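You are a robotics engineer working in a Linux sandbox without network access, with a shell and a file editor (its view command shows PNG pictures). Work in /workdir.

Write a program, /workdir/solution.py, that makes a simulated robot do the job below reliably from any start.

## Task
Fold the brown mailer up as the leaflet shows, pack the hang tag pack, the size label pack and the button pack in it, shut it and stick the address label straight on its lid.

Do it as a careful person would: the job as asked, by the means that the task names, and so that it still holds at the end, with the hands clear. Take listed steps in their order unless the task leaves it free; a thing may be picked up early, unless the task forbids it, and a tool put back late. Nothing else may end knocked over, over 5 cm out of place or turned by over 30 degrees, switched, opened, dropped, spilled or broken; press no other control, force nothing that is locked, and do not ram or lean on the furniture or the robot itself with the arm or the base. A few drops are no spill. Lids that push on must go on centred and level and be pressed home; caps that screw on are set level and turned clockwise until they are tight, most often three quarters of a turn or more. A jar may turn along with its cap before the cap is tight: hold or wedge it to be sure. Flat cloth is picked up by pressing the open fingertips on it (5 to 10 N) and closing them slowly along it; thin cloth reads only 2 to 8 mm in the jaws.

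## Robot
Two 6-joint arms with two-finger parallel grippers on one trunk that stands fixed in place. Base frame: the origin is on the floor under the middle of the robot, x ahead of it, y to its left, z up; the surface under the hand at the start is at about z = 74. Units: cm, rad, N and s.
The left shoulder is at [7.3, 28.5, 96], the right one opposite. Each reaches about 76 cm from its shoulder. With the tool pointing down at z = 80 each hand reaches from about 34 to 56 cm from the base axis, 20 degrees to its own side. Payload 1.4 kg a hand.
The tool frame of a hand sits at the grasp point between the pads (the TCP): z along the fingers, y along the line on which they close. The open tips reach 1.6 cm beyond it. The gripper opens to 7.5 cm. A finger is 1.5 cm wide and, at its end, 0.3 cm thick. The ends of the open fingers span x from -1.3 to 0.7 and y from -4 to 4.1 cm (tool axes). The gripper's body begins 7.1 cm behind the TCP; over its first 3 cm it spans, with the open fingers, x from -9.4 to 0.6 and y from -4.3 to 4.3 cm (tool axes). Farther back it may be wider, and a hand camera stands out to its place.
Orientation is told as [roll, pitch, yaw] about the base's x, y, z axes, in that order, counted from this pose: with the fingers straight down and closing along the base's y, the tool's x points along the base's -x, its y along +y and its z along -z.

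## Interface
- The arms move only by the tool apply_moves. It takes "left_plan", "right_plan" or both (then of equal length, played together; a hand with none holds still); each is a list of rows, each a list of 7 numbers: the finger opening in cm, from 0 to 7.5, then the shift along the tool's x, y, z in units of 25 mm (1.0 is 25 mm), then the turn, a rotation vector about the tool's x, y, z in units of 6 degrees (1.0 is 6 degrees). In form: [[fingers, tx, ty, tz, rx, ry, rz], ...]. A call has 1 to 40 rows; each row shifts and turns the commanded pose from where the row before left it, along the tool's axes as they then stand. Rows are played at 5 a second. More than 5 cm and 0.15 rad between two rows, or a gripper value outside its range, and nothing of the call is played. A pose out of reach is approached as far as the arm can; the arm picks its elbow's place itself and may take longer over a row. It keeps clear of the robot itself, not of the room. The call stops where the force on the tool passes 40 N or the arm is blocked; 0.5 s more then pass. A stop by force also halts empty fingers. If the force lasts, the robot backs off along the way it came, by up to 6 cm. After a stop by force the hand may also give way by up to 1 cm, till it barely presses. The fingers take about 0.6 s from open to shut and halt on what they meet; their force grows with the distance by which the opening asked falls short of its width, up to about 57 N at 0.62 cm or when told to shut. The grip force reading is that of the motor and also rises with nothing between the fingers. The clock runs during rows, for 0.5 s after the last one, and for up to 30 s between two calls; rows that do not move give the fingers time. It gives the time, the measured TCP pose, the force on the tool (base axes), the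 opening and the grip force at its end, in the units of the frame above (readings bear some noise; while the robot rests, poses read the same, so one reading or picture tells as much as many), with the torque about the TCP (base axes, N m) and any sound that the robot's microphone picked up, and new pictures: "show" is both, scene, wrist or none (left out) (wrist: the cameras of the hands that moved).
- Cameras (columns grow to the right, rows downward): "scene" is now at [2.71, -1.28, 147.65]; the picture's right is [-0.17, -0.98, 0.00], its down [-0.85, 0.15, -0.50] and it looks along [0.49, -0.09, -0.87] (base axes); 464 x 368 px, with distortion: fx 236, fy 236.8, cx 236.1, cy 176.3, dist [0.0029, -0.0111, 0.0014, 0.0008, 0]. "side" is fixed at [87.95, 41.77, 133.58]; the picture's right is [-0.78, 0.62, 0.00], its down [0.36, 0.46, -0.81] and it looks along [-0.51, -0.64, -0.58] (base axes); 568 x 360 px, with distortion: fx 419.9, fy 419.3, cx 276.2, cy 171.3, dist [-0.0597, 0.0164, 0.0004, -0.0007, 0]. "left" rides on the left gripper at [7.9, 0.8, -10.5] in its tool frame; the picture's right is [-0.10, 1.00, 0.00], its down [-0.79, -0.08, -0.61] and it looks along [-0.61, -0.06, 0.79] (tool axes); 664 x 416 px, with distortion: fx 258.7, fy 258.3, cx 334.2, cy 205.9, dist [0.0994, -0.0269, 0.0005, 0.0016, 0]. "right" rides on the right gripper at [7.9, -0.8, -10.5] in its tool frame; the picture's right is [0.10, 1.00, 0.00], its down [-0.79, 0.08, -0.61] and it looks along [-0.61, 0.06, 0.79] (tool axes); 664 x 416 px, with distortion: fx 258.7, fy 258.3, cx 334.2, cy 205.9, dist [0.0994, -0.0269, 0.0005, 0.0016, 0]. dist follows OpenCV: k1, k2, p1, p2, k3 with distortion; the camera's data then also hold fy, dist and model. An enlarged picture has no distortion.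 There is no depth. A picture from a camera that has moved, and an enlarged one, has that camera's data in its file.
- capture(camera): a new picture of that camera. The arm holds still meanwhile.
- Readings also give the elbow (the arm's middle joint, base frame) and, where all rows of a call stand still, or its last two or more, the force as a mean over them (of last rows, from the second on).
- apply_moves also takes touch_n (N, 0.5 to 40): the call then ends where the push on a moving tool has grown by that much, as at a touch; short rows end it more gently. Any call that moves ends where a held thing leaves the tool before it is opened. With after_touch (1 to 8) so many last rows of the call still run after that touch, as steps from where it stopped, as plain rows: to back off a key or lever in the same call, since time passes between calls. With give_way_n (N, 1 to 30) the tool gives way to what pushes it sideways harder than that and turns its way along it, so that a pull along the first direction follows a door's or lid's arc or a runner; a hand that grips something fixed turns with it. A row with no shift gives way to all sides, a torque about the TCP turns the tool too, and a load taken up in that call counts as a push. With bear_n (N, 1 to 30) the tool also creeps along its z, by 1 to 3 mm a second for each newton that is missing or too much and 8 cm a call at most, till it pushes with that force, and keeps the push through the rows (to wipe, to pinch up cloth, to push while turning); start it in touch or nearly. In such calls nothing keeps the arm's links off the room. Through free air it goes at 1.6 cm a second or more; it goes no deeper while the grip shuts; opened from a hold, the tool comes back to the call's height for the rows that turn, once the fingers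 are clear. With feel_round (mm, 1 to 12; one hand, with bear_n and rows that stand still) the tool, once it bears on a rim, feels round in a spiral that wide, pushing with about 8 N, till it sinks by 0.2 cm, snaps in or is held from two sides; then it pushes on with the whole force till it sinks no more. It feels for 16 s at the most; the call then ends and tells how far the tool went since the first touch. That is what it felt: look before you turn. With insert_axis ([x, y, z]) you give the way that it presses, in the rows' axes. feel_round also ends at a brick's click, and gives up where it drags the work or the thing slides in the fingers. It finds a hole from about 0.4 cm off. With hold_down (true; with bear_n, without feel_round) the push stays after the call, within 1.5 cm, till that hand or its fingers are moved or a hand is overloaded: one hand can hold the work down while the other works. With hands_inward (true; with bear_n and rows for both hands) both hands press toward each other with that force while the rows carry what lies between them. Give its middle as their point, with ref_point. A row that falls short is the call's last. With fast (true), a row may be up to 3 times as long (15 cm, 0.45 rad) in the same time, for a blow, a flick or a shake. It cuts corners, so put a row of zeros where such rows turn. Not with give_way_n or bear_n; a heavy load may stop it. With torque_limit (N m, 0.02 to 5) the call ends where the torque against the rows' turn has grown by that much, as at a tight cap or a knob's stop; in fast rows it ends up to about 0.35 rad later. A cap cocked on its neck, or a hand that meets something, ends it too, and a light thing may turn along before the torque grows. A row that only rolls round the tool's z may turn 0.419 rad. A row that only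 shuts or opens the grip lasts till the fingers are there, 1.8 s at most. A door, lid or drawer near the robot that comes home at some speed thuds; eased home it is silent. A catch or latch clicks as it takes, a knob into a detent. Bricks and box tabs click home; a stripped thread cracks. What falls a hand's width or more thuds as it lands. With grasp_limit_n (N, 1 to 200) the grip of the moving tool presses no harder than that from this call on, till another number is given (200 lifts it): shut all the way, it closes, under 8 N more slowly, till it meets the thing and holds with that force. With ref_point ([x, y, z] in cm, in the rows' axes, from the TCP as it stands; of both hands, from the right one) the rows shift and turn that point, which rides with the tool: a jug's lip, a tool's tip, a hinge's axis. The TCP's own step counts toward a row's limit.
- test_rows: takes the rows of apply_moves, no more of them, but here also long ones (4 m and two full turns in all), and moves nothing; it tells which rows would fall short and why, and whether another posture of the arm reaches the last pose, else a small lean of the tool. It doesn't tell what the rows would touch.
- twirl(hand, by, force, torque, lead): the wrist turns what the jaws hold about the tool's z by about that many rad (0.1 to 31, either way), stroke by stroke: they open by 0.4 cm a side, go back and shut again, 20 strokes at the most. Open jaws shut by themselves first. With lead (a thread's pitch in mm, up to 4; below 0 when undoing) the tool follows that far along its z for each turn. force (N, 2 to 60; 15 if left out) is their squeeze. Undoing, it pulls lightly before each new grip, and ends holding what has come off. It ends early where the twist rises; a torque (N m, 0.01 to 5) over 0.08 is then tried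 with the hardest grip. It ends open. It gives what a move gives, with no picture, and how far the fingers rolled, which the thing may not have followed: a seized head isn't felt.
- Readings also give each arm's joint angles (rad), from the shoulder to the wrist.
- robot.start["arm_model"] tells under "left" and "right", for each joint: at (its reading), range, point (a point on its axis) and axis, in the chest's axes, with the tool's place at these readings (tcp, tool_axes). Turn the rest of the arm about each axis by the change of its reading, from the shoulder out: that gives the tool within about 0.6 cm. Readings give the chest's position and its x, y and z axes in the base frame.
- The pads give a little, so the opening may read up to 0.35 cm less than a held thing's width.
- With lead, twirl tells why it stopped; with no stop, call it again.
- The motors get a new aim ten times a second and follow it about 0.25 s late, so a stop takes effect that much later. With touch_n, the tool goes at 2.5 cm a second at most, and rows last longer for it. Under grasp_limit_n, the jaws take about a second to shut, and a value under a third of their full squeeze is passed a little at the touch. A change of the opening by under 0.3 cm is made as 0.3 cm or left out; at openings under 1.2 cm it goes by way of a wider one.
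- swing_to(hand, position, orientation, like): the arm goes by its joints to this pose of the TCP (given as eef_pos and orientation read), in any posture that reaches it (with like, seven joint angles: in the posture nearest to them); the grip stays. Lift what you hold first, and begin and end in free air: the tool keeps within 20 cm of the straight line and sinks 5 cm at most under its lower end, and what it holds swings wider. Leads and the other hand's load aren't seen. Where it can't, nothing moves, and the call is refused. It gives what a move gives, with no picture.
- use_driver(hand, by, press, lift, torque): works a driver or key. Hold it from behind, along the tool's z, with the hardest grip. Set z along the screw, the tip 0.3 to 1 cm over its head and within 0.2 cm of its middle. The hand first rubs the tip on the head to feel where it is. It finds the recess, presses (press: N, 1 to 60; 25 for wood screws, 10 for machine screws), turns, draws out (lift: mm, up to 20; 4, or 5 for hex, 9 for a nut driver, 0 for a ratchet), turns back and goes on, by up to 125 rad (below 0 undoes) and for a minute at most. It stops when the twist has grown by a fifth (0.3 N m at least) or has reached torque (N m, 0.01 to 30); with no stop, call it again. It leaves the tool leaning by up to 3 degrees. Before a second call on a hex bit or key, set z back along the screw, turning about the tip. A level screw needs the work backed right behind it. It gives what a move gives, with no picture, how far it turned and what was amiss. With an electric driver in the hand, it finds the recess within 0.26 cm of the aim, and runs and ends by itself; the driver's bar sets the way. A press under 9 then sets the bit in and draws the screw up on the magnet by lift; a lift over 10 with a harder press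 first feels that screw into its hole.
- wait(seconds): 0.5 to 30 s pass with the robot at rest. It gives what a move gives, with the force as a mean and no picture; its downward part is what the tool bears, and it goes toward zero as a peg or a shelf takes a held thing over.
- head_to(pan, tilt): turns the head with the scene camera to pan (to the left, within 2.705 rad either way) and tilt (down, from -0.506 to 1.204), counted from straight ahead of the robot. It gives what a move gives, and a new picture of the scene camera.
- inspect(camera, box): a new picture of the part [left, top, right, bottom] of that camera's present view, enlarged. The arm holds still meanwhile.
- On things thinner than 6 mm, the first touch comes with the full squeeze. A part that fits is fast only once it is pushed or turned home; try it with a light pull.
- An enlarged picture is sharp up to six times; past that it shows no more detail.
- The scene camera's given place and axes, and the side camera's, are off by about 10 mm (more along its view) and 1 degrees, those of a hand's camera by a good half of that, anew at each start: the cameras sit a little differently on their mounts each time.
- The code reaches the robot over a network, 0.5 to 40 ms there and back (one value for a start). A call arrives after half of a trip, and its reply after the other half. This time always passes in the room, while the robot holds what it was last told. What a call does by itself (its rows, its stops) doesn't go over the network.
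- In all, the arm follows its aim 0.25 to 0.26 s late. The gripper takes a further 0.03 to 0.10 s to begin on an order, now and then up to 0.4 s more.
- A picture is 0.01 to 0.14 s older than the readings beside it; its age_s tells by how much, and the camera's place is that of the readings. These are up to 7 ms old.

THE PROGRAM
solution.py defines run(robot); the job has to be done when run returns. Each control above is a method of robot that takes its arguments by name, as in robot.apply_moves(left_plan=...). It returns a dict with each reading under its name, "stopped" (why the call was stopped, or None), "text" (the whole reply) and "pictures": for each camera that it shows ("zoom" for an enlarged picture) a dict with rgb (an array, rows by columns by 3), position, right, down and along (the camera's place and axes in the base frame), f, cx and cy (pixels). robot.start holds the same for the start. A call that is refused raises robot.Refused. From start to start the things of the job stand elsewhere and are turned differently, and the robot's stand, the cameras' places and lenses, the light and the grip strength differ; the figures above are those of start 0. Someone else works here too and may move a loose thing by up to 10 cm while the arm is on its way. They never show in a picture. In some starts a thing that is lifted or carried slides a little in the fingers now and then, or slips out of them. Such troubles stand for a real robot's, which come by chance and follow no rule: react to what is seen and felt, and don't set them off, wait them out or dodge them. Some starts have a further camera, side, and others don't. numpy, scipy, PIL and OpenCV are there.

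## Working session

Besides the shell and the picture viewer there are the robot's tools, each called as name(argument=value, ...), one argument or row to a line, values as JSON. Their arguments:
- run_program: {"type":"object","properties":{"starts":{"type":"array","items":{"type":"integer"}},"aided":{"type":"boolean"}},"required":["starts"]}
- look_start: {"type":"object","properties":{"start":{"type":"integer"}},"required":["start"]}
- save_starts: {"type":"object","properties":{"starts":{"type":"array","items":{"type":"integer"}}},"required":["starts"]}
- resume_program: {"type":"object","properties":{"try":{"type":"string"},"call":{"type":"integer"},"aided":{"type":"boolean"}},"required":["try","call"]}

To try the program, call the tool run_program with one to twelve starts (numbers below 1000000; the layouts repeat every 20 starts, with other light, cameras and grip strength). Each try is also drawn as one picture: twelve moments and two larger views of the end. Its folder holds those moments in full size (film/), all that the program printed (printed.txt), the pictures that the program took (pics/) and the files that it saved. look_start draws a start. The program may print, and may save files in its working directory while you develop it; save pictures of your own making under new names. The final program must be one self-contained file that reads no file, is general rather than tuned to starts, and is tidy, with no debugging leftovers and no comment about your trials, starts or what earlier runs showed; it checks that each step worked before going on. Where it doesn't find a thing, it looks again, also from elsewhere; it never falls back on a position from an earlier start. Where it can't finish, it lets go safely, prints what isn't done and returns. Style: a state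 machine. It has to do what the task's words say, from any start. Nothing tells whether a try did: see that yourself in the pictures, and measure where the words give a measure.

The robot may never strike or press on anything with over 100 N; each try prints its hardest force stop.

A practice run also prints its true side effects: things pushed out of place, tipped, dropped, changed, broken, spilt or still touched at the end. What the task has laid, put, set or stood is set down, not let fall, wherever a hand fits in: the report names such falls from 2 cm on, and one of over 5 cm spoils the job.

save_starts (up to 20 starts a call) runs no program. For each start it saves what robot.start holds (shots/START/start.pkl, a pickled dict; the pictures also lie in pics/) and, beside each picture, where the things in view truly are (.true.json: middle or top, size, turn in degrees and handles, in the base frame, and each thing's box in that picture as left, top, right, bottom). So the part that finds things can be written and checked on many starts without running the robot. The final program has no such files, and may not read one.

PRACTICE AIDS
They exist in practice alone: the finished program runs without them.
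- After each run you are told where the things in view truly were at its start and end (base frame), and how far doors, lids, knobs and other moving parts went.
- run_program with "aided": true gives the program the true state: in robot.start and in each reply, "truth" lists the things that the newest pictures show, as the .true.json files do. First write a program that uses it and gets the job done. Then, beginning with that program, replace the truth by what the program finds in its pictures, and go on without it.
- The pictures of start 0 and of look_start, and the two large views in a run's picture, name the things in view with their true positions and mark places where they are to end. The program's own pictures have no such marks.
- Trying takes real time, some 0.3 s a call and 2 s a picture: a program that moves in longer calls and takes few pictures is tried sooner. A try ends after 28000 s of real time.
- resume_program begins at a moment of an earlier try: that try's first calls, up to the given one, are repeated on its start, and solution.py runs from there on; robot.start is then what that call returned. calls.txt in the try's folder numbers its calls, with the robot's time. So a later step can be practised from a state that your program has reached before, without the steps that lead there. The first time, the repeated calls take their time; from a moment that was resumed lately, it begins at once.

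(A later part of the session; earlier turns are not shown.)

```bash
cd /workdir && cat p5_job.py
```

```text
# ---------------------------------------------------------------- moving things

# Places on the blank for the left and the right fingertip to slide it by.
DRAG_SPOTS = [((0, 13), (0, -13)), ((16, 0), (-9, 0)), ((-9, 0), (16, 0)), ((0, -13), (0, 13))]
LABEL_PLACE = vec(0, -2.1, LID_TOP)      # as the leaflet shows it from above
LABEL_HANGS = 35                         # how steeply the label hangs from the fingers


def pack_stop(centre, camera, lean, g, up=0.0):
    """The right hand across a pack, leaning about the line on which its fingers close."""
    c, s = cos_sin(lean)
    R = yawed(camera - 180) @ ahead(lean) @ down(180)
    return Stop(centre + yawed(camera) @ vec(lean / 25, 0, 0.7 * c + 0.65 * abs(s) - 0.5 + up) - 0.9 * R[:, 2], R, g)


class Packer(Folder):
    """Slides the mailer about, and handles the packs and the label."""

    # ---- the mailer

    def way_to_place(self):
        """The blank's poses on its way to the work place, clear of what stays where it is."""
        start, goal = vec(*self.centre[:2], wrap(self.yaw)), self.work_place()
        fixed = np.vstack([self.feeder_points(), self.leaflet, np.linspace((10, self.wall, 0), (80, self.wall, 0), 70)])

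        def through(*poses):
            return np.vstack([start] + [np.linspace(a, b, int(np.abs((b - a) / (1.5, 1.5, 4)).max()) + 2)[1:] for a, b in zip((start,) + poses, poses)])

        turning_places = [goal[:2] + (dx, dy) for dx in (0, 3, 6) for dy in (-4, 0, 4)]
        ways = [through(goal)] + [through(vec(*p, start[2]), vec(*p, 0), goal) for p in turning_places]
        return min(ways, key=lambda way: sum(0.1 + max(0, 1.4 - blank_gap(pose, fixed)) ** 2 for pose in way))

    def slide_blank(self, way):
        """Slides the blank along the first part of its way under two pressed fingertips."""
        hands, obstacles = self.hands, self.obstacles()
        way = way[np.abs(way[:, 2] - way[0, 2]) < 36]
        spots = max(DRAG_SPOTS, key=lambda pair: (yawed(way[[0, -1], 2].mean())[:2, :2] @ np.subtract(*pair))[1])
        plans = {}
        for h, spot in zip(SIDE, spots):
            options = []
            for lean in (0, 15, -12, 30):
                for shift in (0, 3.5, -3.5):
                    point = vec(*spot, CARD) + shift * (vec(1, 0, 0) if spot[0] == 0 else vec(0, 1, 0))
                    R = ahead(lean) @ down(180)
                    stops = [Stop(vec(x, y, TABLE) + yawed(yaw) @ point - R @ CORNER, R, 0, FREE, CORNER) for x, y, yaw in way]
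                    options.append((min(1.5, self.room_at(h, stops[::3] + stops[-1:], obstacles)), stops))
            plans[h] = max(options, key=lambda option: option[0])[1]
        for h, (first, *_) in plans.items():
            self.travel(h, first._replace(p=first.p + 4 * UP))
        hands.move(**{h: [stops[0]._replace(p=stops[0].p + UP), stops[0], stops[0]._replace(push=-9 * UP)] for h, stops in plans.items()})
        offsets = {h: hands.pose(h)[0] - stops[0].p for h, stops in plans.items()}

        def sliding(h):
            stops = plans[h]
            headings = [unit(b.p - a.p + 1e-9) for a, b in zip(stops, stops[1:])]
            return [stop._replace(p=stop.p + offsets[h], push=6 * (0.8 * heading - UP)) for stop, heading in zip(stops, headings[:1] + headings)]

        hands.move(step=1, **{h: sliding(h) for h in SIDE})
        ends = {h: sliding(h)[-1] for h in SIDE}
        hands.move(**{h: [end._replace(p=end.p + (end.p - hands.pose(h)[0]) * (1, 1, 0))] * 2 for h, end in ends.items()})
        hands.move(**{h: [Stop(hands.pose(h)[0] + up * UP, ends[h].R) for up in (0, 5)] for h in SIDE})
        self.centre, self.yaw = vec(*way[-1, :2], TABLE), way[-1, 2]

    def carry_box(self):
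        """Takes the box by its finished side walls and slides it to the work place."""
        hands = self.hands
        for h in SIDE:
            self.pinch_wall(h, 0)
        holds = {h: (self.local(hands.goal(h)[0]), yawed(-self.yaw) @ hands.goal(h)[1]) for h in SIDE}
        *place, self.yaw = self.work_place()
        self.centre = vec(*place, TABLE)
        hands.move(step=1, turn=3, **{h: [self.at(p, R, 0, FREE)] * 2 for h, (p, R) in holds.items()})
        for h in SIDE:
            self.let_go(h)

    # ---- the packs

    def grasp(self, name, centre, yaw, leans=(0, 10, -12, 20, 30, -25, 40, 50), skews=(0, 18, -18)):
        """The camera side and the least lean with which the right hand can take a pack there."""
        obstacles = self.obstacles(but=name)
        for lean, skew, camera in product(leans, skews, (yaw, yaw + 180)):
            g = PACKS[name].size[1] + (3 if skew else 2)
            if self.room_at("right", [pack_stop(centre, camera + skew, lean, g, up) for up in (0, 6)], obstacles, True) > 0.3:
                return camera + skew, lean

    @staticmethod
    def in_way(name, place, way, spare=0.0):
        """Whether a pack would be touched by the sliding blank, or be too near it at the end for the fingers."""
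        points = block(*place, PACKS[name].size, 1.5)
        return blank_gap(way[-1], points) < 2.4 + spare or any(blank_gap(pose, points) < 1 + spare for pose in way)

    def free_spot(self, name, lean, way):
        """A place beside the blank's way where a pack can be put down with this lean and taken again upright."""
        size, others, (_, _, z) = PACKS[name].size, cKDTree(self.pack_points(but=name)), self.packs[name][0]
        spots = [(vec(x, y, z), yaw) for x in np.arange(max(25, self.table_front + 5.5), 57, 1.0)
                 for y in np.arange(max(-40, self.wall + 6), -18, 1.0) for yaw in (180, 225, 135, 270)]
        corners = vec((28, -34), (54, -34), (54, -22))
        for place in sorted(spots, key=lambda spot: np.linalg.norm(spot[0][:2] - corners, axis=1).min() + 3 * (spot[1] != 180)):
            room = block(*place, size + (0, 3, 0), 1.5)
            if room[:, 1].min() < self.wall + 1 or others.query(room)[0].min() < 1 or self.in_way(name, place, way, 0.8):
                continue
            if (put := self.grasp(name, *place, [lean], [0])) and self.grasp(name, *place, (0, 10)):
                return place[0], put[0]

    def take_pack(self, name, camera, lean):
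        """Looks again from above the pack, and lifts it if it is still there."""
        hands, (centre, yaw) = self.hands, self.packs[name]
        g = PACKS[name].size[1] + (3 if abs(wrap(camera - yaw, 180)) > 5 else 2)
        self.travel("right", pack_stop(centre, camera, lean, g, 6))
        seen = fit_pack(self.hand_view("right"), name, centre, yaw)
        if seen is None or np.linalg.norm(seen[0] - centre) > 2:
            raise Trouble(f"the {name} is not where it was")
        centre, camera = seen[0], camera + wrap(seen[1] - yaw, 180)
        self.move("right", [pack_stop(centre, camera, lean, g, up) for up in (2.5, 0)])
        hands.rest("right", 0, rows=3, options=dict(grasp_limit_n=15))
        self.move("right", pack_stop(centre, camera, lean, 0, 4))
        del self.packs[name]
        self.check_held(name)

    def check_held(self, name):
        if abs(self.hands.width("right") - PACKS[name].size[1]) > 0.7:
            raise Trouble(f"the {name} is not in the fingers")

    def put_pack(self, name, stop_at):
        """Sets the held pack down; stop_at gives the hand's stop at a height over its place."""
        hands = self.hands
        self.move("right", [stop_at(1.5), stop_at(0), stop_at(0)._replace(push=-3 * UP)])
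        self.check_held(name)
        hands.rest("right", PACKS[name].size[1] + 0.8, options=dict(grasp_limit_n=200))
        self.move("right", [stop_at(0.3)._replace(g=None), stop_at(3)._replace(g=None)])

    def shift_pack(self, name, way):
        """Brings a pack towards where it is out of the way and easy to reach; false if there is no such place."""
        found = self.grasp(name, *self.packs[name])
        spot = found and self.free_spot(name, found[1], way)
        if not spot:
            return not self.grasp(name, *self.packs[name], (0, 10, -12, 20)) and self.draw_pack_in(name)
        if np.linalg.norm(spot[0] - self.packs[name][0]) < 1.2 and abs(wrap(spot[1] - found[0], 180)) < 10:
            return False
        self.take_pack(name, *found)
        self.travel("right", pack_stop(*spot, found[1], 0, 4), load=3.5)
        self.put_pack(name, lambda up: pack_stop(*spot, found[1], 0, up))
        self.packs[name] = spot
        return True

    def draw_pack_in(self, name):
        """Hooks the fingertips behind a pack that cannot be grasped and draws it into the open; false if there is no room."""
        (centre, yaw), obstacles, options = self.packs[name], self.obstacles(but=name), []
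        off = centre - vec(42, -26, 0)
        for turn, lean, camera in product((0, 30, -30, 70, -70), (45, 25, 60, 0), (180, 270, 90, 0)):
            axes = yawed(np.degrees(np.arctan2(off[1], off[0])) + turn)
            behind = ((block(centre, yaw, PACKS[name].size) - centre) @ axes[:, 0]).max() + 1.5 + lean / 50
            R, g = axes @ ahead(lean) @ down(camera), 0 if camera % 180 else 3
            stops = [Stop(vec(*centre[:2], TABLE + up) + (behind - back) * axes[:, 0] - R @ TIP, R, g)
                     for back, up in ((1, 6), (0, 2.5), (0, 1), (5, 1), (9.5, 1), (8.5, 1.3), (9.5, 6))]
            swept = np.vstack([block(centre - back * axes[:, 0], yaw, PACKS[name].size, 1.5) for back in (3, 7)])
            room = min(self.room_at("right", stops[::2], obstacles), obstacles.query(swept)[0].min(), swept[:, 1].min() - self.wall)
            options.append((min(room, 1) - abs(turn) / 100 - 0.2 * (g == 0), stops))
        room, stops = max(options, key=lambda option: option[0])
        if room > -1:
            self.travel("right", stops[0])
            self.move("right", stops[1:], step=1.2)
        return room > -1

    def pack(self, name, camera, lean, level):
        """Lays a pack in the middle of the box, on top of those that are there."""
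        def over(up, u=0.6, v=0.0, forward=9):
            stop = pack_stop(vec(u, v, CARD + (level + 0.5) * 1.7 + 0.2 + up), 270, lean, 0)
            return self.at(stop.p + 0.9 * stop.R[:, 2], ahead(forward) @ stop.R, 0, vec(0, 0, 0.9))

        high = 8.5 - 1.7 * level
        self.take_pack(name, camera, lean)
        self.travel("right", over(high, -1, -19, 15), load=3.5)
        self.check_held(name)
        self.move("right", over(high, -0.3, 0, 15))
        self.put_pack(name, over)
        self.move("right", [over(*x)._replace(g=None) for x in ((high, -0.5, 0, 15), (high + 1, -3, -6, 15))])

    # ---- the label

    def take_label(self):
        """Pinches the label's free end and peels it off the feeder."""
        def pinching(along, up, g, lean):
            centre, heading = self.label
            R = yawed(heading) @ ahead(lean) @ down(90)
            return Stop(centre + yawed(heading) @ vec(along - 2.8, 0, up) - R @ TIP, R, g)

        lean = next((a for a in (60, 55, 50) if all(self.hands.reaches("left", pinching(-4, up, 0, a)) for up in (0, 6))), 45)
        self.travel("left", pinching(-3, 7, 2.6, lean - 15))
        seen = fit_label(self.hand_view("left"), *self.label)
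        if seen is None or np.linalg.norm(seen[0] - self.label[0]) > 2:
            raise Trouble("the label is not where it was")
        self.label = seen
        self.move("left", [pinching(*x, 2.6, lean) for x in ((-4, 3), (-4, 0.6), (-2.5, 0.2), (0, 0.2), (0, 0.2))])
        self.move("left", [pinching(0, 0.4, 1.3, lean)] + [pinching(0, 0.7, 0, lean)] * 3)
        self.move("left", [pinching(*x, 0, lean) for x in ((0, 1.5), (0.3, 3), (0.3, 4.5), (-1, 7))], step=1)

    def stick_label(self):
        """Lays the held label on the lid, far end first; the right hand holds it down while the left one lets go."""
        hands, R = self.hands, ahead(60) @ down(90)
        hanging = ahead(-LABEL_HANGS)

        def laying(u, up, g=0.0):
            return self.at(LABEL_PLACE + (u, 0, up) + shift, turn @ R, g)

        shift, turn = np.zeros(3), np.eye(3)
        self.travel("left", laying(-1.6, 6.5), load=6)
        axes = yawed(self.yaw) @ hanging
        expected = self.world(self.where("left")) + 2.8 * axes[:, 0]
        seen = fit_hanging_label(self.close_up(self.overview(), block(expected, 0, (12, 12, 6))), expected, axes)
        if seen is None:
            raise Trouble("the label is not in the fingers")
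        along, across, twist = seen
        turn = hanging @ yawed(-twist) @ hanging.T
        shift = 2.8 * hanging[:, 0] - turn @ hanging @ vec(2.8 + along, across, 0)
        self.move("left", [laying(*x) for x in ((-1.6, 4.4), (-1.6, 4.4), (-1.65, 3.6), (-2.15, 2.6), (-2.5, 1.6), (-2.65, 0.8))], step=1)
        holding = [self.at(LABEL_PLACE + (1.5, v, up), tool("right", 5, 35, 90), 0, CORNER, -n * UP) for v, up, n in ((-3, 5, 0), (0, 1, 0), (0, 0, 0), (0, 0, 6))]
        self.travel("right", holding[0])
        self.move("right", holding[1:])
        self.move("left", [laying(-2.5, 1.1, 1.3)] * 3)
        self.move("left", [laying(*x, 1.3) for x in ((-3.5, 1.2), (-5, 1.4), (-5.8, 2), (-5.8, 6))], step=1)
        self.lift_off("right", 4)
        self.travel("left", LOOKOUT["left"])

    def rub_label(self):
        """Presses the label down all along its length."""
        def touching(u, up, n=0):
            return self.at(LABEL_PLACE + (u, 0, up), ahead(10) @ down(180), 3.6, CORNER, -n * UP)

        self.travel("right", touching(3, 4))
        self.move("right", [touching(u, *x) for u in (3.2, 1.6, 0, -1.6, -3.2) for x in ((1,), (0,), (0, 8), (0, 8), (0,), (1,))])
        self.lift_off("right", 5)


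# ---------------------------------------------------------------- the job

class State(Enum):
    SURVEY = "finding the things"
    CALIBRATE = "calibrating the hands"
    PLACE = "putting the blank in its place"
    INNER_WALLS = "creasing the inner walls"
    BACK_EARS = "folding the back ears"
    FRONT_WALL = "raising the front wall"
    FRONT_EARS = "folding the front ears"
    OUTER_WALLS = "creasing the outer walls"
    SIDE_WALLS = "locking the side walls"
    PACKS = "packing the packs"
    WINGS = "folding the lid's wings"
    LID = "shutting the lid"
    LABEL = "sticking the label on"
    DONE = "done"


class GiveUp(Exception):
    """A step has been tried too often."""


class Job(Packer):
    """The state machine. A state's method checks what was last seen, acts once if need be, and returns the next state."""
    BOTH = ("right", "left")

    def __init__(self, robot):
        super().__init__(robot)
        self.state, self.tries, self.calibrated, self.packed = State.SURVEY, Counter(), set(), []

    def run(self):
        try:
            while self.state is not State.DONE:
                try:
                    self.state = getattr(self, "do_" + self.state.name.lower())()
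                except (Trouble, self.robot.Refused) as trouble:
                    print(f"While {self.state.value}: {trouble}")
                    self.insist("recovering", 12)
                    self.recover()
        except GiveUp as reason:
            states = list(State)
            print(f"Gave up {reason}. Not done:", "; ".join(state.value for state in states[states.index(self.state):-1]))
        self.free_hands()

    def may_try(self, what, times):
        self.tries[what] += 1
        return self.tries[what] <= times

    def insist(self, what, times):
        if not self.may_try(what, times):
            raise GiveUp(what)

    def free_hands(self):
        for h in SIDE:
            try:
                if self.hands.pose(h)[0][2] < TABLE + 16 or self.hands.opening[h] < 7.5:
                    self.let_go(h, 6)
                self.travel(h, LOOKOUT[h])
            except (Trouble, self.robot.Refused) as trouble:
                print(f"While freeing the {h} hand: {trouble}")

    def recover(self):
        self.free_hands()
        if len(self.calibrated) == 2:
            self.look(*PANELS)
            self.find_packs([name for name in PACKS if name not in self.packed])

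    def locked(self, h):
        return self.folds[h + " outer"] > 80 and self.folds[h + " top"] + self.folds[h + " inner"] > 160

    def moved_to_place(self, slack):
        """Takes one step towards having the blank at the work place with no pack in the way, if that is needed."""
        way = self.way_to_place()
        if blocking := [name for name, place in self.packs.items() if self.in_way(name, place, way)]:
            self.insist("moving packs out of the way", 12)
            if not any(self.shift_pack(name, way) for name in sorted(self.packs, key=lambda name: name not in blocking)):
                raise Trouble(f"there is no free place for the {blocking[0]}")
            self.find_packs(PACKS)
        elif self.off_place() > slack and self.may_try(f"sliding the blank while {self.state.value}", 10):
            self.slide_blank(way)
            self.look()
        else:
            return False
        return True

    # ---- the states

    def do_survey(self):
        self.insist("looking for the things", 3)
        self.centre = vec(35, 0, TABLE)
        self.park()
        if self.find_blank(with_head=True) < 0.6:
            raise Trouble("the flat mailer is not clearly seen")
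        self.find_bounds()
        return State.CALIBRATE

    def do_calibrate(self):
        for h in self.BOTH:
            if h not in self.calibrated:
                self.insist("calibrating the hands", 6)
                centre, yaw, share = self.centre, self.yaw, self.calibrate_hand(h)
                self.find_blank()
                if share > 0.7 and np.linalg.norm(self.centre - centre) < 0.3 and abs(wrap(self.yaw - yaw)) < 1:
                    self.calibrated.add(h)
                return State.CALIBRATE
        self.find_label()
        self.find_packs(PACKS)
        return State.PLACE

    def do_place(self):
        return State.PLACE if self.moved_to_place(1) else State.INNER_WALLS

    def do_inner_walls(self):
        if self.moved_to_place(2.5):
            return State.INNER_WALLS
        for h in self.BOTH:
            if self.folds[h + " top"] + self.folds[h + " inner"] < 29:
                self.insist(f"creasing the {h} inner wall", 7)
                self.crease_inner_wall(h)
                self.look(h + " inner")
                return State.INNER_WALLS
        return State.BACK_EARS

    def do_back_ears(self):
        if self.moved_to_place(2.5):
            return State.BACK_EARS
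        for side in self.BOTH:
            name = side + " back ear"
            if self.folds[name] < 82 and self.may_try(name, 8):
                self.fold_back_ear(side)
                self.look(name)
                return State.BACK_EARS
        return State.FRONT_WALL

    def do_front_wall(self):
        if self.moved_to_place(2.5):
            return State.FRONT_WALL
        if self.folds["front"] < 58:
            self.insist("raising the front wall", 9)
            self.raise_front()
        elif self.folds["front"] < 76 and self.may_try("setting the front wall", 3):
            self.set_front()
        else:
            return State.FRONT_EARS
        self.look("front")
        return State.FRONT_WALL

    def do_front_ears(self):
        for h in self.BOTH:
            name = h + " front ear"
            if self.folds[name] < 78:
                self.insist("folding the " + name, 4)
                self.fold_front_ear(h)
                self.look(name)
                return State.FRONT_EARS
        return State.FRONT_EARS if self.moved_to_place(2) else State.OUTER_WALLS

    def do_outer_walls(self):
        for h in self.BOTH:
            if self.folds[h + " outer"] < 30:
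                self.insist(f"creasing the {h} outer wall", 4)
                self.crease_outer_wall(h)
                self.look(h + " outer", h + " inner")
                return State.OUTER_WALLS
        return State.SIDE_WALLS

    def do_side_walls(self):
        for h in self.BOTH:
            if not self.locked(h):
                self.insist(f"locking the {h} wall", 4)
                if self.locked(OTHER[h]):
                    self.pinch_wall(OTHER[h])
                else:
                    self.hold_back_up()
                self.roll_wall(h)
                self.let_go(OTHER[h])
                self.look(h + " outer", h + " top", h + " inner", "back")
                return State.SIDE_WALLS
        return State.PACKS

    def do_packs(self):
        if self.off_place() > 2.5 and self.may_try("moving the box", 3):
            self.carry_box()
            self.look()
            return State.PACKS
        waiting = [name for name in PACKS if name not in self.packed]
        if not waiting:
            return State.WINGS
        name = waiting[0]
        self.insist("packing the " + name, 6)
        self.find_packs(waiting)
        if name in self.packs:
            if found := self.grasp(name, *self.packs[name], (0, 10, -12, 20)):
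                self.pack(name, *found, len(self.packed))
                self.packed.append(name)
                self.look()
            else:
                self.shift_pack(name, self.way_to_place()[-1:])
        return State.PACKS

    def do_wings(self):
        least = min(self.folds[h + " wing"] for h in SIDE)
        if least < 45:
            self.insist("creasing the wings", 3)
            self.crease_wings()
        elif least < 84 and self.may_try("flattening the wings", 3):
            self.flatten_wings()
        else:
            return State.LID
        self.look("left wing", "right wing", "lid")
        return State.WINGS

    def do_lid(self):
        if self.folds["lid"] > 86:
            return State.LABEL
        if self.off_place() > 3.5 and self.may_try("moving the box", 5):
            self.carry_box()
        elif self.folds["tuck"] < 22:
            self.insist("creasing the tuck flap", 3)
            self.crease_tuck()
        else:
            self.insist("shutting the lid", 4)
            self.shut_lid()
        self.look("lid", "tuck")
        return State.LID

    def do_label(self):
        self.insist("sticking the label on", 3)
        self.find_label()
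        self.take_label()
        self.stick_label()
        self.rub_label()
        self.look()
        return State.DONE


def run(robot):
    Job(robot).run()
```

```bash
cd /workdir && cat dev.py aid.py off.py lg.py b.sh mon.py; cat x.py; cat runs/098_start14/log.txt | cut -c1-260 | head -70; ls runs/098_start14/pics
```

```text
# ---------------------------------------------------------------- DEV ONLY
import sys, pickle, base64, zlib, time, traceback
np.set_printoptions(precision=2, suppress=True, linewidth=200)
LOG = open('log.txt', 'w', buffering=1)
def log(*a): LOG.write(' '.join(map(str, a)) + '\n')
def short(n): return ''.join(w[0] for w in n.split()) if ' ' in n else n
def keyof(n): return n.replace('brown mailer ', '').replace(' wall top', ' top').replace(' wall', '').replace(' flap', '').replace('lid wing', 'wing')
def packed_view(v): return dict(png=cv2.imencode('.png', v.rgb)[1], p=v.p, R=v.R, focal=v.focal, middle=v.middle, lens=v.lens, white=v.white)
class Counting:
    def __init__(s, r): s._r = r; s.n = 0; s.start = r.start; s.Refused = r.Refused; s.truth = {}; s.t = 0
    def __getattr__(s, k):
        f = getattr(s._r, k)
        def g(**kw):
            if k == 'apply_moves' and globals().get('TESTROWS', 1):
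                P = {a: b for a, b in kw.items() if a.endswith('_plan')}
                if max(np.abs(np.array(b)[:, 1:]).max() for b in P.values()) > 0.02:
                    t = s._r.test_rows(**P)['text']; s.n += 1
                    if 'short' in t: log('   SHORT', s.n, sys._getframe(3).f_code.co_name, sys._getframe(4).f_code.co_name, re.sub(r'row (\d+)(, \d+)*', r'r\1', t).replace('\n', ' ')[:150])
            s.n += 1; r = f(**kw); s.t = r.get('time_s', s.t)
            if r.get('stopped'): log('   STOP', s.n, r['stopped'][:260])
            if r.get('pictures'): s.truth.update({t['name']: t for t in r.get('truth', [])})
            for l in r.get('text', '').split('\n'):
                if any(w in l.lower() for w in ('sound', 'heard', 'click', 'thud', 'microph')): log('   SOUND', s.n, l[:90])
            return r
        return g
class Dev(Job):
    def __init__(s, robot):
        ck = globals().get('CKPT'); robot = Counting(robot); s.gauge = None; s.saved = 0
        if not ck: Job.__init__(s, robot); return
        d = pickle.loads(zlib.decompress(base64.b64decode(ck))); s.__dict__.update(d['job']); s.robot = robot; robot.n = d['n']; s.state = State[s.state]
        s.hands = object.__new__(Hands); s.hands.__dict__.update(d['hands']); s.hands.robot = robot; s.hands.arm = {}
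        for h in SIDE: a = s.hands.arm[h] = object.__new__(Arm); a.__dict__.update(d['arm'][h])
    def ck(s):
        H = {k: v for k, v in s.hands.__dict__.items() if k not in ('robot', 'arm')}; H['last'] = {k: v for k, v in H['last'].items() if k not in ('pictures', 'truth')}
        J = {k: v for k, v in s.__dict__.items() if k not in ('robot', 'hands')}; J['state'] = s.state.name
        d = dict(job=J, hands=H, arm={h: a.__dict__ for h, a in s.hands.arm.items()}, n=s.robot.n)
        open('ck.txt', 'a').write(f"{s.robot.n} {s.state.name} " + base64.b64encode(zlib.compress(pickle.dumps(d))).decode() + '\n')
    def save(s, tag, views, **more):
        s.saved += 1
        pickle.dump(dict(tag=tag, n=s.robot.n, views=[packed_view(v) for v in views], truth=dict(s.robot.truth), gauge=s.gauge, **more), open(f'd{s.robot.n:04d}_{tag}.pkl', 'wb'))
    def st(s, tag, *hs, part=TIP):
        for h in hs or SIDE:
            p, R = s.hands.pose(h); c, Rc = s.hands.goal(h); B = yawed(s.yaw)
            log('  ', s.robot.n, tag, h[0], 'tip', s.where(h, part), 'e', (p + R @ part - c - Rc @ part) @ B, 'er %.0f' % np.degrees(np.linalg.norm(rotvec(R @ Rc.T))), 'f', (s.hands.force(h) @ B).round(1), 'read', (vec(*s.hands.last[h + '_contact_force']) @ B).round(0), 'g', s.hands.width(h))
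    def zoom(s, cam='side', p=(0, 0, 5), rad=14):
        if cam not in s.robot.start['pictures'] and cam == 'side' and not globals().get('CKPT'): cam = 'scene'
        v = View(s.robot.capture(camera=cam)['pictures'][cam], vec(0, 0)); P = s.world(p); x, y = v.pixels(P); r = v.focal[0] * rad / np.linalg.norm(P - v.p); rx = r * v.size[0] / v.size[1]
        s.robot.inspect(camera=cam, box=[int(max(0, x - rx)), int(max(0, y - r)), int(min(v.size[0], x + rx)), int(min(v.size[1], y + r))])
    def set_gauge(s):
        t = s.robot.truth['brown mailer']; s.gauge = vec(*t['centre'][:2], 74), s.centre.copy(), wrap(s.yaw - t['yaw'] - 90)
    def gauged(s, p, yaw):
        t0, c0, dy = s.gauge
        return c0 + yawed(dy) @ (vec(*p) - t0), wrap(yaw + 90 + dy)
BOUNDS={(36.6,-10.0):(24,75,-56),(36.6,4.3):(18,75,-46),(25.5,-2.3):(15,63,-44),(34.1,-11.2):(17,68,-48),(38.0,-3.7):(25.5,77,-44),(33.2,3.2):(19,70,-43),(42.5,4.9):(25,77,-44),(44.1,2.3):(26.5,81,-43),(39.3,2.0):(24,77,-44),(39.2,0.7):(21,74,-42),(38.8,2.1):(29.5,77,-44),(51.0,-2.3):(25,78,-43),(43.3,2.2):(20,74,-45),(26.7,4.0):(15,66,-44),(41.5,-3.3):(29.5,85,-44),(31.3,-1.1):(17,68,-45),(38.9,0.1):(24.5,70,-45),(25.3,1.1):(15,68,-44),(33.7,3.9):(21,71,-45),(34.7,-0.9):(21,71,-45)}
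def fmt(folds, keys=None): return ' '.join(f"{short(k)}={v:.0f}" for k, v in folds.items() if (abs(v) > 1.5 if keys is None else k in keys))
def logged(cls, names):
    for n in names:
        def w(s, *a, _f=getattr(cls, n), _n=n, **k):
            log(f'- {s.robot.n} {_n}', *[x for x in a if isinstance(x, (str, int, float))]); return _f(s, *a, **k)
        setattr(cls, n, w)
def stepped(cls):
    for st in list(State)[:-1]:
        def w(s, _f=getattr(cls, 'do_' + st.name.lower())):
            s.ck(); return _f(s)
        setattr(cls, 'do_' + st.name.lower(), w)
class Logged(Dev): pass
logged(Logged, 'fold_back_ear raise_front crease_inner_wall set_front fold_front_ear crease_outer_wall hold_back_up roll_wall crease_wings flatten_wings crease_tuck shut_lid slide_blank carry_box take_pack shift_pack draw_pack_in pack take_label stick_label rub_label recover pinch_wall'.split())
stepped(Logged)
def true_state(s):
    T = s.robot.truth; t = T.get('brown mailer')
    folds = {keyof(k): v['now'] for k, v in T.items() if 'now' in v and keyof(k) in PANELS}
    if t: c, y = s.gauged(t['centre'], t['yaw']); return vec(*c[:2], TABLE), y, folds, t['tilt']
    return None, None, folds, None
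class Aided(Logged):
    def find_bounds(s):
        s.save('over', [s.overview()], centre=s.centre, yaw=s.yaw); s.set_gauge(); s.robot.inspect(camera='scene', box=[150, 20, 330, 140])
        f, l, w = BOUNDS[min(BOUNDS, key=lambda k: np.linalg.norm(s.gauge[0][:2] - k))]; d = s.gauge[1] - s.gauge[0]
        s.table_front, s.wall, s.leaflet = f, w, np.linspace((l, -25, 0), (l, 25, 0), 40); log('gauge', s.gauge, 'bounds', f, l, w)
    def calibrate_hand(s, h):
        r = Job.calibrate_hand(s, h); log('cal', h, '%.2f' % r, np.degrees(s.hands.arm[h].errors[:6]).round(1)); return r
    def true_pack(s, n):
        t = s.robot.truth.get(n); return t and s.gauged(t['centre'], t['yaw'] - 90)
    def true_label(s):
        t = s.robot.truth.get('address label'); return t and s.gauged(t['centre'], t['yaw'])
    def find_packs(s, names):
        s.park(); s.robot.truth.clear(); o = s.overview(); first = not getattr(s, 'had_packs', 0); s.had_packs = 1
        if any(n not in s.robot.truth for n in names):
            s.travel('right', Stop(vec(27, -28, TABLE + 24), down(180), 7.5)); s.save('hsearch', [s.hand_view('right')])
        for n in names:
            s.packs.pop(n, None); p = s.true_pack(n); log('   pack', n, p)
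            if p:
                s.packs[n] = p
                if first: s.save('pack', [s.close_up(o, block(*p, (14, 14, 2)))], name=n)
    def find_label(s):
        s.park(); o = s.overview(); s.label = s.true_label(); log('   label', s.label)
        s.save('label', [s.close_up(o, block(*s.label, (14, 14, 2))), o])
    def look(s, *changed):
        s.robot.truth.clear(); before = s.centre, s.yaw, dict(s.folds)
        for h in SIDE: s.travel(h, LOOKOUT[h])
        frames = panel_frames(s.folds)
        points = [s.world(frames[name][0] @ vec(u, v, 0) + frames[name][1]) for name, (*_, outline) in PANELS.items() for u, v in outline]
        views = [s.close_up(s.overview(), points, 10)] + [s.hand_view(h) for h in SIDE]
        c, y, folds, tilt = true_state(s)
        if c is None or any(k not in folds for k in changed if k in PANELS and k != 'base'):
            try: s.robot.capture(camera='side'); c, y, folds, tilt = true_state(s)
            except s.robot.Refused: pass
        s.save('look', views, centre=before[0], yaw=before[1], folds=before[2], changed=changed, packs=dict(s.packs), packed=list(s.packed), label=s.label, state=s.state.name)
        if c is not None: s.centre, s.yaw = c, y
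        s.folds.update(folds)
        log(f'  LOOK {s.robot.n} t={s.robot.t:.0f}', c if c is None else c[:2].round(1), '%.0f' % s.yaw, f'TILT {tilt}' if tilt else '', '| pred', fmt(before[2], changed[:4]), '|', fmt(folds), '| hidden', ' '.join(short(k) for k in PANELS if k not in folds and k != 'base'))
def aided_run(robot, cls=None):
    s = (cls or Aided)(robot); G = globals()
    def fit_pack(view, n, c, y): s.save('hpack', [view], name=n, guess=(c, y)); return s.true_pack(n)
    def fit_label(view, c, y): s.save('hlabel', [view], guess=(c, y)); return s.true_label()
    def fit_hanging_label(view, expected, axes): s.save('hang', [view], expected=expected, axes=axes); log('   hang', expected, s.true_label()); return 0, 0, 0
    G.update(fit_pack=fit_pack, fit_label=fit_label, fit_hanging_label=fit_hanging_label, print=lambda *a: log('PRINT', *a))
    try: s.run()
    except Exception: log(traceback.format_exc())
    t = s.robot.truth.get('address label'); m = s.robot.truth.get('brown mailer')
    if t and m: log('label in box frame', (vec(*t['centre']) - vec(*m['centre'][:2], 74)) @ yawed(m['yaw'] + 90), wrap(t['yaw'] - m['yaw']), t['tilt'])
    log('END', s.state.name, s.robot.n, s.robot.t)
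def tr(s, tag, keys, h=None, cams=('side', 'scene'), hs=()):
    """log the truth of some creases, taking as few pictures as needed"""
    s.robot.truth.clear()
    for c in ([h] if h else []) + list(cams):
        try: s.robot.capture(camera=c)
        except s.robot.Refused: continue
        c_, y, folds, tilt = true_state(s)
        if all(k in folds for k in keys): break
    log('  TR', s.robot.n, tag, ' '.join(f"{short(k)}={folds[k]:.1f}" if k in folds else short(k) + '=?' for k in keys), '' if c_ is None else f'box {c_[:2].round(1)} {y:.0f} {tilt}',
        *[f"| {x[0]} g={s.hands.width(x):.2f} gf={s.hands.last[x + '_grasp_force']:.0f} tip={s.where(x).round(2)} f={(s.hands.force(x) @ yawed(s.yaw)).round(0)} read={(vec(*s.hands.last[x + '_contact_force']) @ yawed(s.yaw)).round(0)}" for x in hs or ([h] if h else [])])
    return folds
Dev.tr = tr
import pickle,glob,sys,time,json
for f in ('p1_core','p2_see','p3_bench','p4_fold','p5_job'): exec(compile(open(f'/workdir/{f}.py').read(),f+'.py','exec'))
np.set_printoptions(precision=2,suppress=True,linewidth=200)
def start(n): return pickle.load(open(f'/workdir/shots/{n}/start.pkl','rb'))
def unview(d):
    v=View(dict(rgb=cv2.imdecode(d['png'],1),position=d['p'],right=d['R'][:,0],down=d['R'][:,1],along=d['R'][:,2],f=d['focal'][0],fy=d['focal'][1],cx=d['middle'][0],cy=d['middle'][1],dist=d['lens']),d['white']); return v
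def load(f):
    d=pickle.load(open(f,'rb')); d['views']=[unview(v) for v in d['views']]; d['file']=f; return d
def gauged(g,p,yaw):
    t0,c0,dy=g; return c0+yawed(dy)@(vec(*p)-t0),wrap(yaw+90+dy)
def montage(ims,cols,W,out='/workdir/v/m.png',aspect=.66):
    L=[]
    for i in ims:
        H=int(W*aspect); k=min(W/i.shape[1],H/i.shape[0]); i=cv2.resize(i,None,fx=k,fy=k,interpolation=cv2.INTER_AREA if k<1 else cv2.INTER_CUBIC)
        o=np.zeros((H,W,3),np.uint8); o[:i.shape[0],:i.shape[1]]=i[:H,:W]; L.append(o)
    L+=[L[0]*0]*(-len(L)%cols); cv2.imwrite(out,np.vstack([np.hstack(L[r:r+cols]) for r in range(0,len(L),cols)])[...,::-1])
import zlib,base64
def ckpt(run,call=None):
    L=[l.split() for l in open(sorted(glob.glob(f'/workdir/runs/{run}*'))[-1]+'/ck.txt')]
    l=[x for x in L if call is None or int(x[0])<=call][-1]; return pickle.loads(zlib.decompress(base64.b64decode(l[2])))
import sys,glob,re
# lg.py run [from to]  -> compact log
for d in sorted(glob.glob(f'/workdir/runs/{sys.argv[1]}*')):
    print('=====',d.split('/')[-1]); lo,hi=(int(sys.argv[2]),int(sys.argv[3])) if len(sys.argv)>3 else (0,1e9); last={}; n=0; cur=''
    for l in open(d+'/log.txt'):
        l=re.sub(r'np\.float64|array','',l.rstrip()); l=re.sub(r' +',' ',l)
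        m=re.match(r'(?:-| LOOK| STOP| SOUND| SHORT) (\d+)',l); n=int(m[1]) if m else n
        if l.startswith(' LOOK'):
            a,b,c,h=l.split('|'); f=dict(x.split('=') for x in c.split()); ch=' '.join(f'{k}={v}' for k,v in f.items() if abs(int(v)-int(last.get(k,0)))>1 or k+'=' in b); last.update(f)
            hid=[k.split('=')[0] for k in b.split()[1:] if k.split('=')[0] in h.split()]
            l=re.sub(r' LOOK \d+ t=\d+','',a)+('('+b[6:].strip()+') ' if b[6:].strip() else '')+ch+(' hid '+' '.join(hid) if hid else '')
            if lo<=n<=hi: print(cur,'=>',l)
            cur=''; continue
        if not lo<=n<=hi or l.startswith((' pack','gauge',' label (')): continue
        if l.startswith('- '): cur+=l[1:]; continue
        if cur: print(cur); cur=''
        print(l[:230])
#!/bin/bash
# b.sh exp.py [RUN call]
cd /workdir; cat p1_core.py p2_see.py p3_bench.py p4_fold.py p5_job.py dev.py aid.py $1 > solution.py
if [ -n "$2" ]; then d=$(ls -d runs/$2* | tail -1); read n st c < <(grep "^$3 " $d/ck.txt | tail -1); echo "CKPT='$c'" >> solution.py; echo "try $(basename $d) call $n $st"; fi
python3 -m py_compile solution.py
import sys,glob,cv2,numpy as np
# mon.py run pattern cols width [i j k...]
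d=sorted(glob.glob(f'/workdir/runs/{sys.argv[1]}*'))[-1]; f=sorted(sum([glob.glob(f'{d}/pics/*{p}*.png') for p in sys.argv[2].split(',')],[]))
cols=int(sys.argv[3]); W=int(sys.argv[4])
if len(sys.argv)>5: f=eval('f['+sys.argv[5]+']') if ':' in sys.argv[5] else [f[int(i)] for i in sys.argv[5:]]
ims=[]
for x in f:
    i=cv2.imread(x); H=int(W*0.66); k=min(W/i.shape[1],H/i.shape[0]); i=cv2.resize(i,None,fx=k,fy=k,interpolation=cv2.INTER_AREA if k<1 else cv2.INTER_CUBIC)
    i=(255*(i/255.)**0.75).astype(np.uint8)
    o=np.zeros((H,W,3),np.uint8); o[:i.shape[0],:i.shape[1]]=i[:H,:W]; cv2.putText(o,x.split('/')[-1][:-4],(3,14),0,.5,(0,0,255),1); ims.append(o)
ims+=[ims[0]*0]*(-len(ims)%cols)
cv2.imwrite('/workdir/v/m.png',np.vstack([np.hstack(ims[r:r+cols]) for r in range(0,len(ims),cols)])); print(d,len(f))
TESTROWS = 0
class X(Aided):
    def set_front(s):
        mv = s.move
        def move(h, stops, **k):
            if h == 'right' and isinstance(stops, list) and len(stops) > 12:
                s.tr('held', ['front'], hs=('left', 'right')); s.zoom('scene', (0, 0, 4), 16)
                for i in range(0, 7):
                    mv(h, stops[i:i + 1], **k); s.tr(f'push{i}', ['front'], 'right', hs=('left', 'right'))
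                    if i in (1, 3): s.zoom('scene', (0, 0, 4), 16)
                raise GiveUp('x')
            return mv(h, stops, **k)
        s.move = move
        Aided.set_front(s)
    def free_hands(s): pass
    def recover(s): raise GiveUp('x')
def run(robot): aided_run(robot, X)
- 453 set_front
  TR 459 held front=66.6 box [38.  -4.5] -1 0 | l g=0.00 gf=39 tip=[3.12 5.98 0.48] f=[  1.  -1. -16.] read=[-2.  3. 18.] | r g=0.00 gf=41 tip=[-10.35  -4.04   8.46] f=[-0. -0.  0.] read=[-0. -2. -0.]
  TR 463 push0 front=66.6 box [38.  -4.5] -1 0 | l g=0.00 gf=38 tip=[3.13 5.99 0.48] f=[  1.  -1. -16.] read=[-2.  1. 18.] | r g=0.00 gf=41 tip=[-9.76 -4.09  4.58] f=[-0.  0. -1.] read=[-1. -1.  2.]
  TR 465 push1 front=66.6 box [38.  -4.5] -1 0 | l g=0.00 gf=39 tip=[3.12 5.98 0.48] f=[  1.  -1. -16.] read=[-3.  1. 18.] | r g=0.00 gf=41 tip=[-8.31 -4.11  4.56] f=[-0. -0. -1.] read=[-0. -0.  0.]
  TR 469 push2 front=85.6 box [38.  -4.5] -1 0 | l g=0.00 gf=38 tip=[3.12 5.98 0.48] f=[  1.  -1. -16.] read=[-2.  2. 18.] | r g=0.00 gf=41 tip=[-6.28 -4.14  5.35] f=[1. 0. 0.] read=[-2. -1. -2.]
  TR 471 push3 front=96.4 box [38.  -4.5] -1 0 | l g=0.00 gf=38 tip=[3.12 5.97 0.48] f=[  1.  -1. -16.] read=[-2.  2. 17.] | r g=0.00 gf=41 tip=[-5.34 -4.16  5.48] f=[ 2.  0. -1.] read=[-3. -2. -0.]
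  TR 475 push4 front=110.6 box [38.1 -4.5] -1 0 | l g=0.00 gf=39 tip=[3.14 5.98 0.48] f=[  0.  -1. -16.] read=[-2.  2. 16.] | r g=0.00 gf=41 tip=[-4.06 -4.17  5.22] f=[ 3.  1. -1.] read=[-4. -1. -1.]
  TR 477 push5 front=124.2 box [38.1 -4.5] -1 0 | l g=0.00 gf=39 tip=[3.13 5.97 0.48] f=[  1.  -1. -16.] read=[-2.  1. 17.] | r g=0.00 gf=41 tip=[-2.96 -4.19  4.7 ] f=[ 3.  0. -2.] read=[-3. -1.  2.]
  TR 479 push6 front=134.9 box [38.1 -4.5] -1 0 | l g=0.00 gf=39 tip=[3.15 5.97 0.49] f=[  1.  -1. -16.] read=[-2.  1. 16.] | r g=0.00 gf=40 tip=[-2.17 -4.22  4.09] f=[ 3.  1. -4.] read=[-4. -1.  2.]
PRINT Gave up x. Not done: raising the front wall; folding the front ears; creasing the outer walls; locking the side walls; packing the packs; folding the lid's wings; shutting the lid; sticking the label on
label in box frame [15.17 30.37  7.5 ] 38.0 0
END FRONT_WALL 479 448.0
497_right.json
497_right.png
503_side.json
503_side.png
504_scene.json
504_scene.png
505_zoom.json
505_zoom.png
507_right.json
507_right.png
509_right.json
509_right.png
510_scene.json
510_scene.png
511_zoom.json
511_zoom.png
513_right.json
513_right.png
515_right.json
515_right.png
516_scene.json
516_scene.png
517_zoom.json
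517_zoom.png
519_right.json
519_right.png
521_right.json
521_right.png
523_right.json
523_right.png
```

```bash
cd /workdir && python3 lg.py 097 | grep -n -i -E "=====|front|STOP|SHORT|PRINT" | cut -c1-260 | head -90; cat runs/097_start14/calls.txt | sed -n 450,470p | cut -c1-220
```

```text
1:===== 097_start0
20: 432 raise_front
21: SHORT 436 move stroke right hand would fall short: r6 (r6: the arm would meet the robot's body; short by 0.6 cm and 0.017 rad; no clear posture reaches the last pose from h
22: =>  [35.8 -6. ] -1 (front=20)  hid front
23: 453 raise_front =>  [35.9 -6. ] 0 (front=33)  hid front
24: 474 raise_front =>  [35.8 -6.1] 0 (front=77)  hid front
25: 493 fold_front_ear right =>  [35.8 -6.1] 0 (rfe=86) 
26: 523 fold_front_ear right =>  [35.8 -6.1] 0 (rfe=86) 
27: 553 fold_front_ear right =>  [35.8 -6.1] 0 (rfe=86) 
28: 583 fold_front_ear right =>  [35.8 -6.1] 0 (rfe=86) 
29:PRINT Gave up folding the right front ear. Not done: folding the front ears; creasing the outer walls; locking the side walls; packing the packs; folding the lid's wings; shutting the lid; sticking the label on
31:END FRONT_EARS 613 618.9
32:===== 097_start12
50: 454 raise_front =>  [39.8 -4.1] 1 (front=17) 
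52: 522 raise_front =>  [39. -3.7] 1 (front=20)  hid front
54: 567 raise_front =>  [36.6 -4. ] 2 (front=30)  hid front
55: 588 raise_front =>  [36.8 -4.1] 2 (front=77)  hid front
56: 609 fold_front_ear right =>  [36.8 -4.1] 2 (rfe=86) 
57: 639 fold_front_ear right =>  [36.8 -4.1] 2 (rfe=86) 
58: 669 fold_front_ear right =>  [36.8 -4.1] 2 (rfe=86) 
59: 699 fold_front_ear right =>  [36.8 -4.1] 2 (rfe=86) 
60:PRINT Gave up folding the right front ear. Not done: folding the front ears; creasing the outer walls; locking the side walls; packing the packs; folding the lid's wings; shutting the lid; sticking the label on
62:END FRONT_EARS 729 741.2
63:===== 097_start14
80: 394 raise_front =>  [37.3 -4.4] -1 (front=17)  hid front
81: 415 raise_front =>  [38.1 -4.5] -1 (front=28) front=39
82: 435 raise_front =>  [38. -4.5] -1 (front=79) front=67
83: 453 set_front
84: STOP 463 stopped in row 16 (left hand): the force on the tool passed its limit at 40 N (the readings are from after the stop); the commanded pose is now the measured one
85:PRINT While raising the front wall: stopped in row 16 (left hand): the force on the tool passed its limit at 40 N (the readings are from after the stop); the commanded pose is now the measured one
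86: 463 recover =>  [45.4 -3.9] 9 (base=0 front=67 back=0 lid=0) front=72 hid back lid
88: 514 set_front
89: STOP 524 stopped in row 14 (left hand): the force on the tool passed its limit at 40 N (the readings are from after the stop); the commanded pose is now the measured one
90:PRINT While raising the front wall: stopped in row 14 (left hand): the force on the tool passed its limit at 40 N (the readings are from after the stop); the commanded pose is now the measured one
91: 524 recover =>  [44.3 -3.3] 12 (base=0 front=71 back=0 lid=0) front=73 hid back lid
93: 575 set_front
94: STOP 585 stopped in row 21 (left hand): the force on the tool passed its limit at 40 N (the readings are from after the stop); the commanded pose is now the measured one
95:PRINT While raising the front wall: stopped in row 21 (left hand): the force on the tool passed its limit at 40 N (the readings are from after the stop); the commanded pose is now the measured one
96: 585 recover =>  [44.1 -2.9] 17 (base=0 front=72 back=0 lid=0) lfe=-5 rfe=-5 front=79 hid back lid
98: 636 fold_front_ear right =>  [37.9 -4.5] 6 (rfe=86) rfe=84
99: 666 fold_front_ear left =>  [37.9 -4.5] 6 (lfe=86) lfe=84
104: STOP 837 stopped in row 2 (right hand): the held thing left the tool; the commanded pose is now the measured one
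110:PRINT Gave up locking the right wall. Not done: locking the side walls; packing the packs; folding the lid's wings; shutting the lid; sticking the label on
113:===== 097_start2
120: STOP 204 stopped in row 5 (left hand): the force on the tool passed its limit at 40 N (the readings are from after the stop); the commanded pose is now the measured one
121:PRINT While creasing the inner walls: stopped in row 5 (left hand): the force on the tool passed its limit at 40 N (the readings are from after the stop); the commanded pose is now the measured one
122: 204 recover =>  [32.4 -2.7] -1 (base=0 front=0 back=0 lid=0)  hid front back lid
134: 436 raise_front
135: SHORT 440 move stroke right hand would fall short: r3 (r3: the arm would meet the robot's body; short by 0.9 cm and 0.035 rad; no clear posture reaches the last pose from h
136:PRINT While raising the front wall: the right hand does not reach [31.7 -4.8 76.6]
137: 445 recover =>  [35.7 -3. ] 1 (base=0 front=0 back=0 lid=0)  hid front back lid
139: 489 raise_front
140: SHORT 493 move stroke right hand would fall short: r4 (r4: the arm would meet the robot's body; short by 1.6 cm and 0.052 rad; no clear posture reaches the last pose from h
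141: =>  [36.3 -3.3] 0 (front=74)  hid front
143: 534 set_front =>  [33.3 -4.1] 1 (front=84)  hid front
144: 559 fold_front_ear right =>  [33.3 -4.1] 1 (rfe=86) 
145: 589 fold_front_ear right =>  [33.3 -4.1] 1 (rfe=86) 
146: 619 fold_front_ear right =>  [33.3 -4.1] 1 (rfe=86) 
147: 649 fold_front_ear right =>  [33.3 -4.1] 1 (rfe=86) 
148:PRINT Gave up folding the right front ear. Not done: folding the front ears; creasing the outer walls; locking the side walls; packing the packs; folding the lid's wings; shutting the lid; sticking the label on
150:END FRONT_EARS 679 664.8
151:===== 097_start5
155:PRINT While putting the blank in its place: the size label pack is not where it was
156: 139 recover =>  [32. 2.6] -16 (base=0 front=0 back=0 lid=0)  hid back lid
158: STOP 173 stopped in row 5 (right hand): the held thing left the tool; the commanded pose is now the measured one
159:PRINT While putting the blank in its place: the button pack is not in the fingers
160: 178 recover =>  [32. 2.6] -16 (base=0 front=0 back=0 lid=0)  hid back lid
162: STOP 212 stopped in row 4 (right hand): the held thing left the tool; the commanded pose is now the measured one
163:PRINT While putting the blank in its place: the button pack is not in the fingers
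164: 217 recover =>  [32. 2.6] -16 (base=0 front=0 back=0 lid=0)  hid back lid
177:PRINT While folding the back ears: the right hand does not reach [44.3 -7. 76.1]
178:PRINT Gave up recovering. Not done: folding the back ears; raising the front wall; folding the front ears; creasing the outer walls; locking the side walls; packing the packs; folding the lid's wings; shutting the lid; sticking th
181:===== 097_start9
197: 416 raise_front =>  [39.2 -2.1] 3 (front=17) 
199: 460 raise_front =>  [38. -3.2] 3 (front=17)  hid front
200: 481 raise_front =>  [38.3 -3. ] 4 (front=25)  hid front
201: 502 raise_front =>  [38.8 -2.9] 5 (front=29) front=2
203: 546 raise_front =>  [38.9 -3.1] 4 (front=19) front=2
205: 590 raise_front =>  [38.3 -3.2] 3 (front=19) front=18
206: 610 raise_front =>  [39.5 -3.1] 3 (front=25) front=28
208: 654 raise_front =>  [36.4 -3.8] 1 (front=76) front=65
209: 674 set_front
210: STOP 684 stopped in row 14 (left hand): the force on the tool passed its limit at 40 N (the readings are from after the stop); the commanded pose is now the measured one
211:PRINT While raising the front wall: stopped in row 14 (left hand): the force on the tool passed its limit at 40 N (the readings are from after the stop); the commanded pose is now the measured one
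212: 684 recover =>  [44.2 -2.6] 10 (base=0 front=65 back=0 lid=0) front=69 hid back lid
213: 711 shift_pack button pack 711 take_pack button pack 89.91740731691539 0 732 slide_blank =>  [35.4 -5. ] -5 ri=37 front=67
214: 756 set_front =>  [35.9 -5.2] -2 (front=84) rfe=-9 lfe=-9 front=80
215: 780 fold_front_ear right =>  [35.9 -5.2] -2 (rfe=86) rfe=84
216: 810 fold_front_ear left =>  [35.9 -5.2] -2 (lfe=86) lfe=84
220: STOP 933 stopped in row 7 (right hand): the held thing left the tool; the commanded pose is now the measured one
450 433.1 s head_to
451 433.1 s inspect
452 433.8 s apply_moves
453 434.6 s apply_moves
454 434.6 s test_rows
455 436.6 s apply_moves
456 437.3 s swing_to
457 437.3 s test_rows
458 439.2 s apply_moves
459 439.2 s test_rows
460 441.0 s apply_moves
461 441.7 s swing_to
462 441.7 s test_rows
463 445.4 s apply_moves
464 446.1 s apply_moves
465 447.7 s apply_moves
466 447.7 s test_rows
467 448.8 s apply_moves
468 448.8 s test_rows
469 450.6 s apply_moves
470 451.3 s swing_to
```

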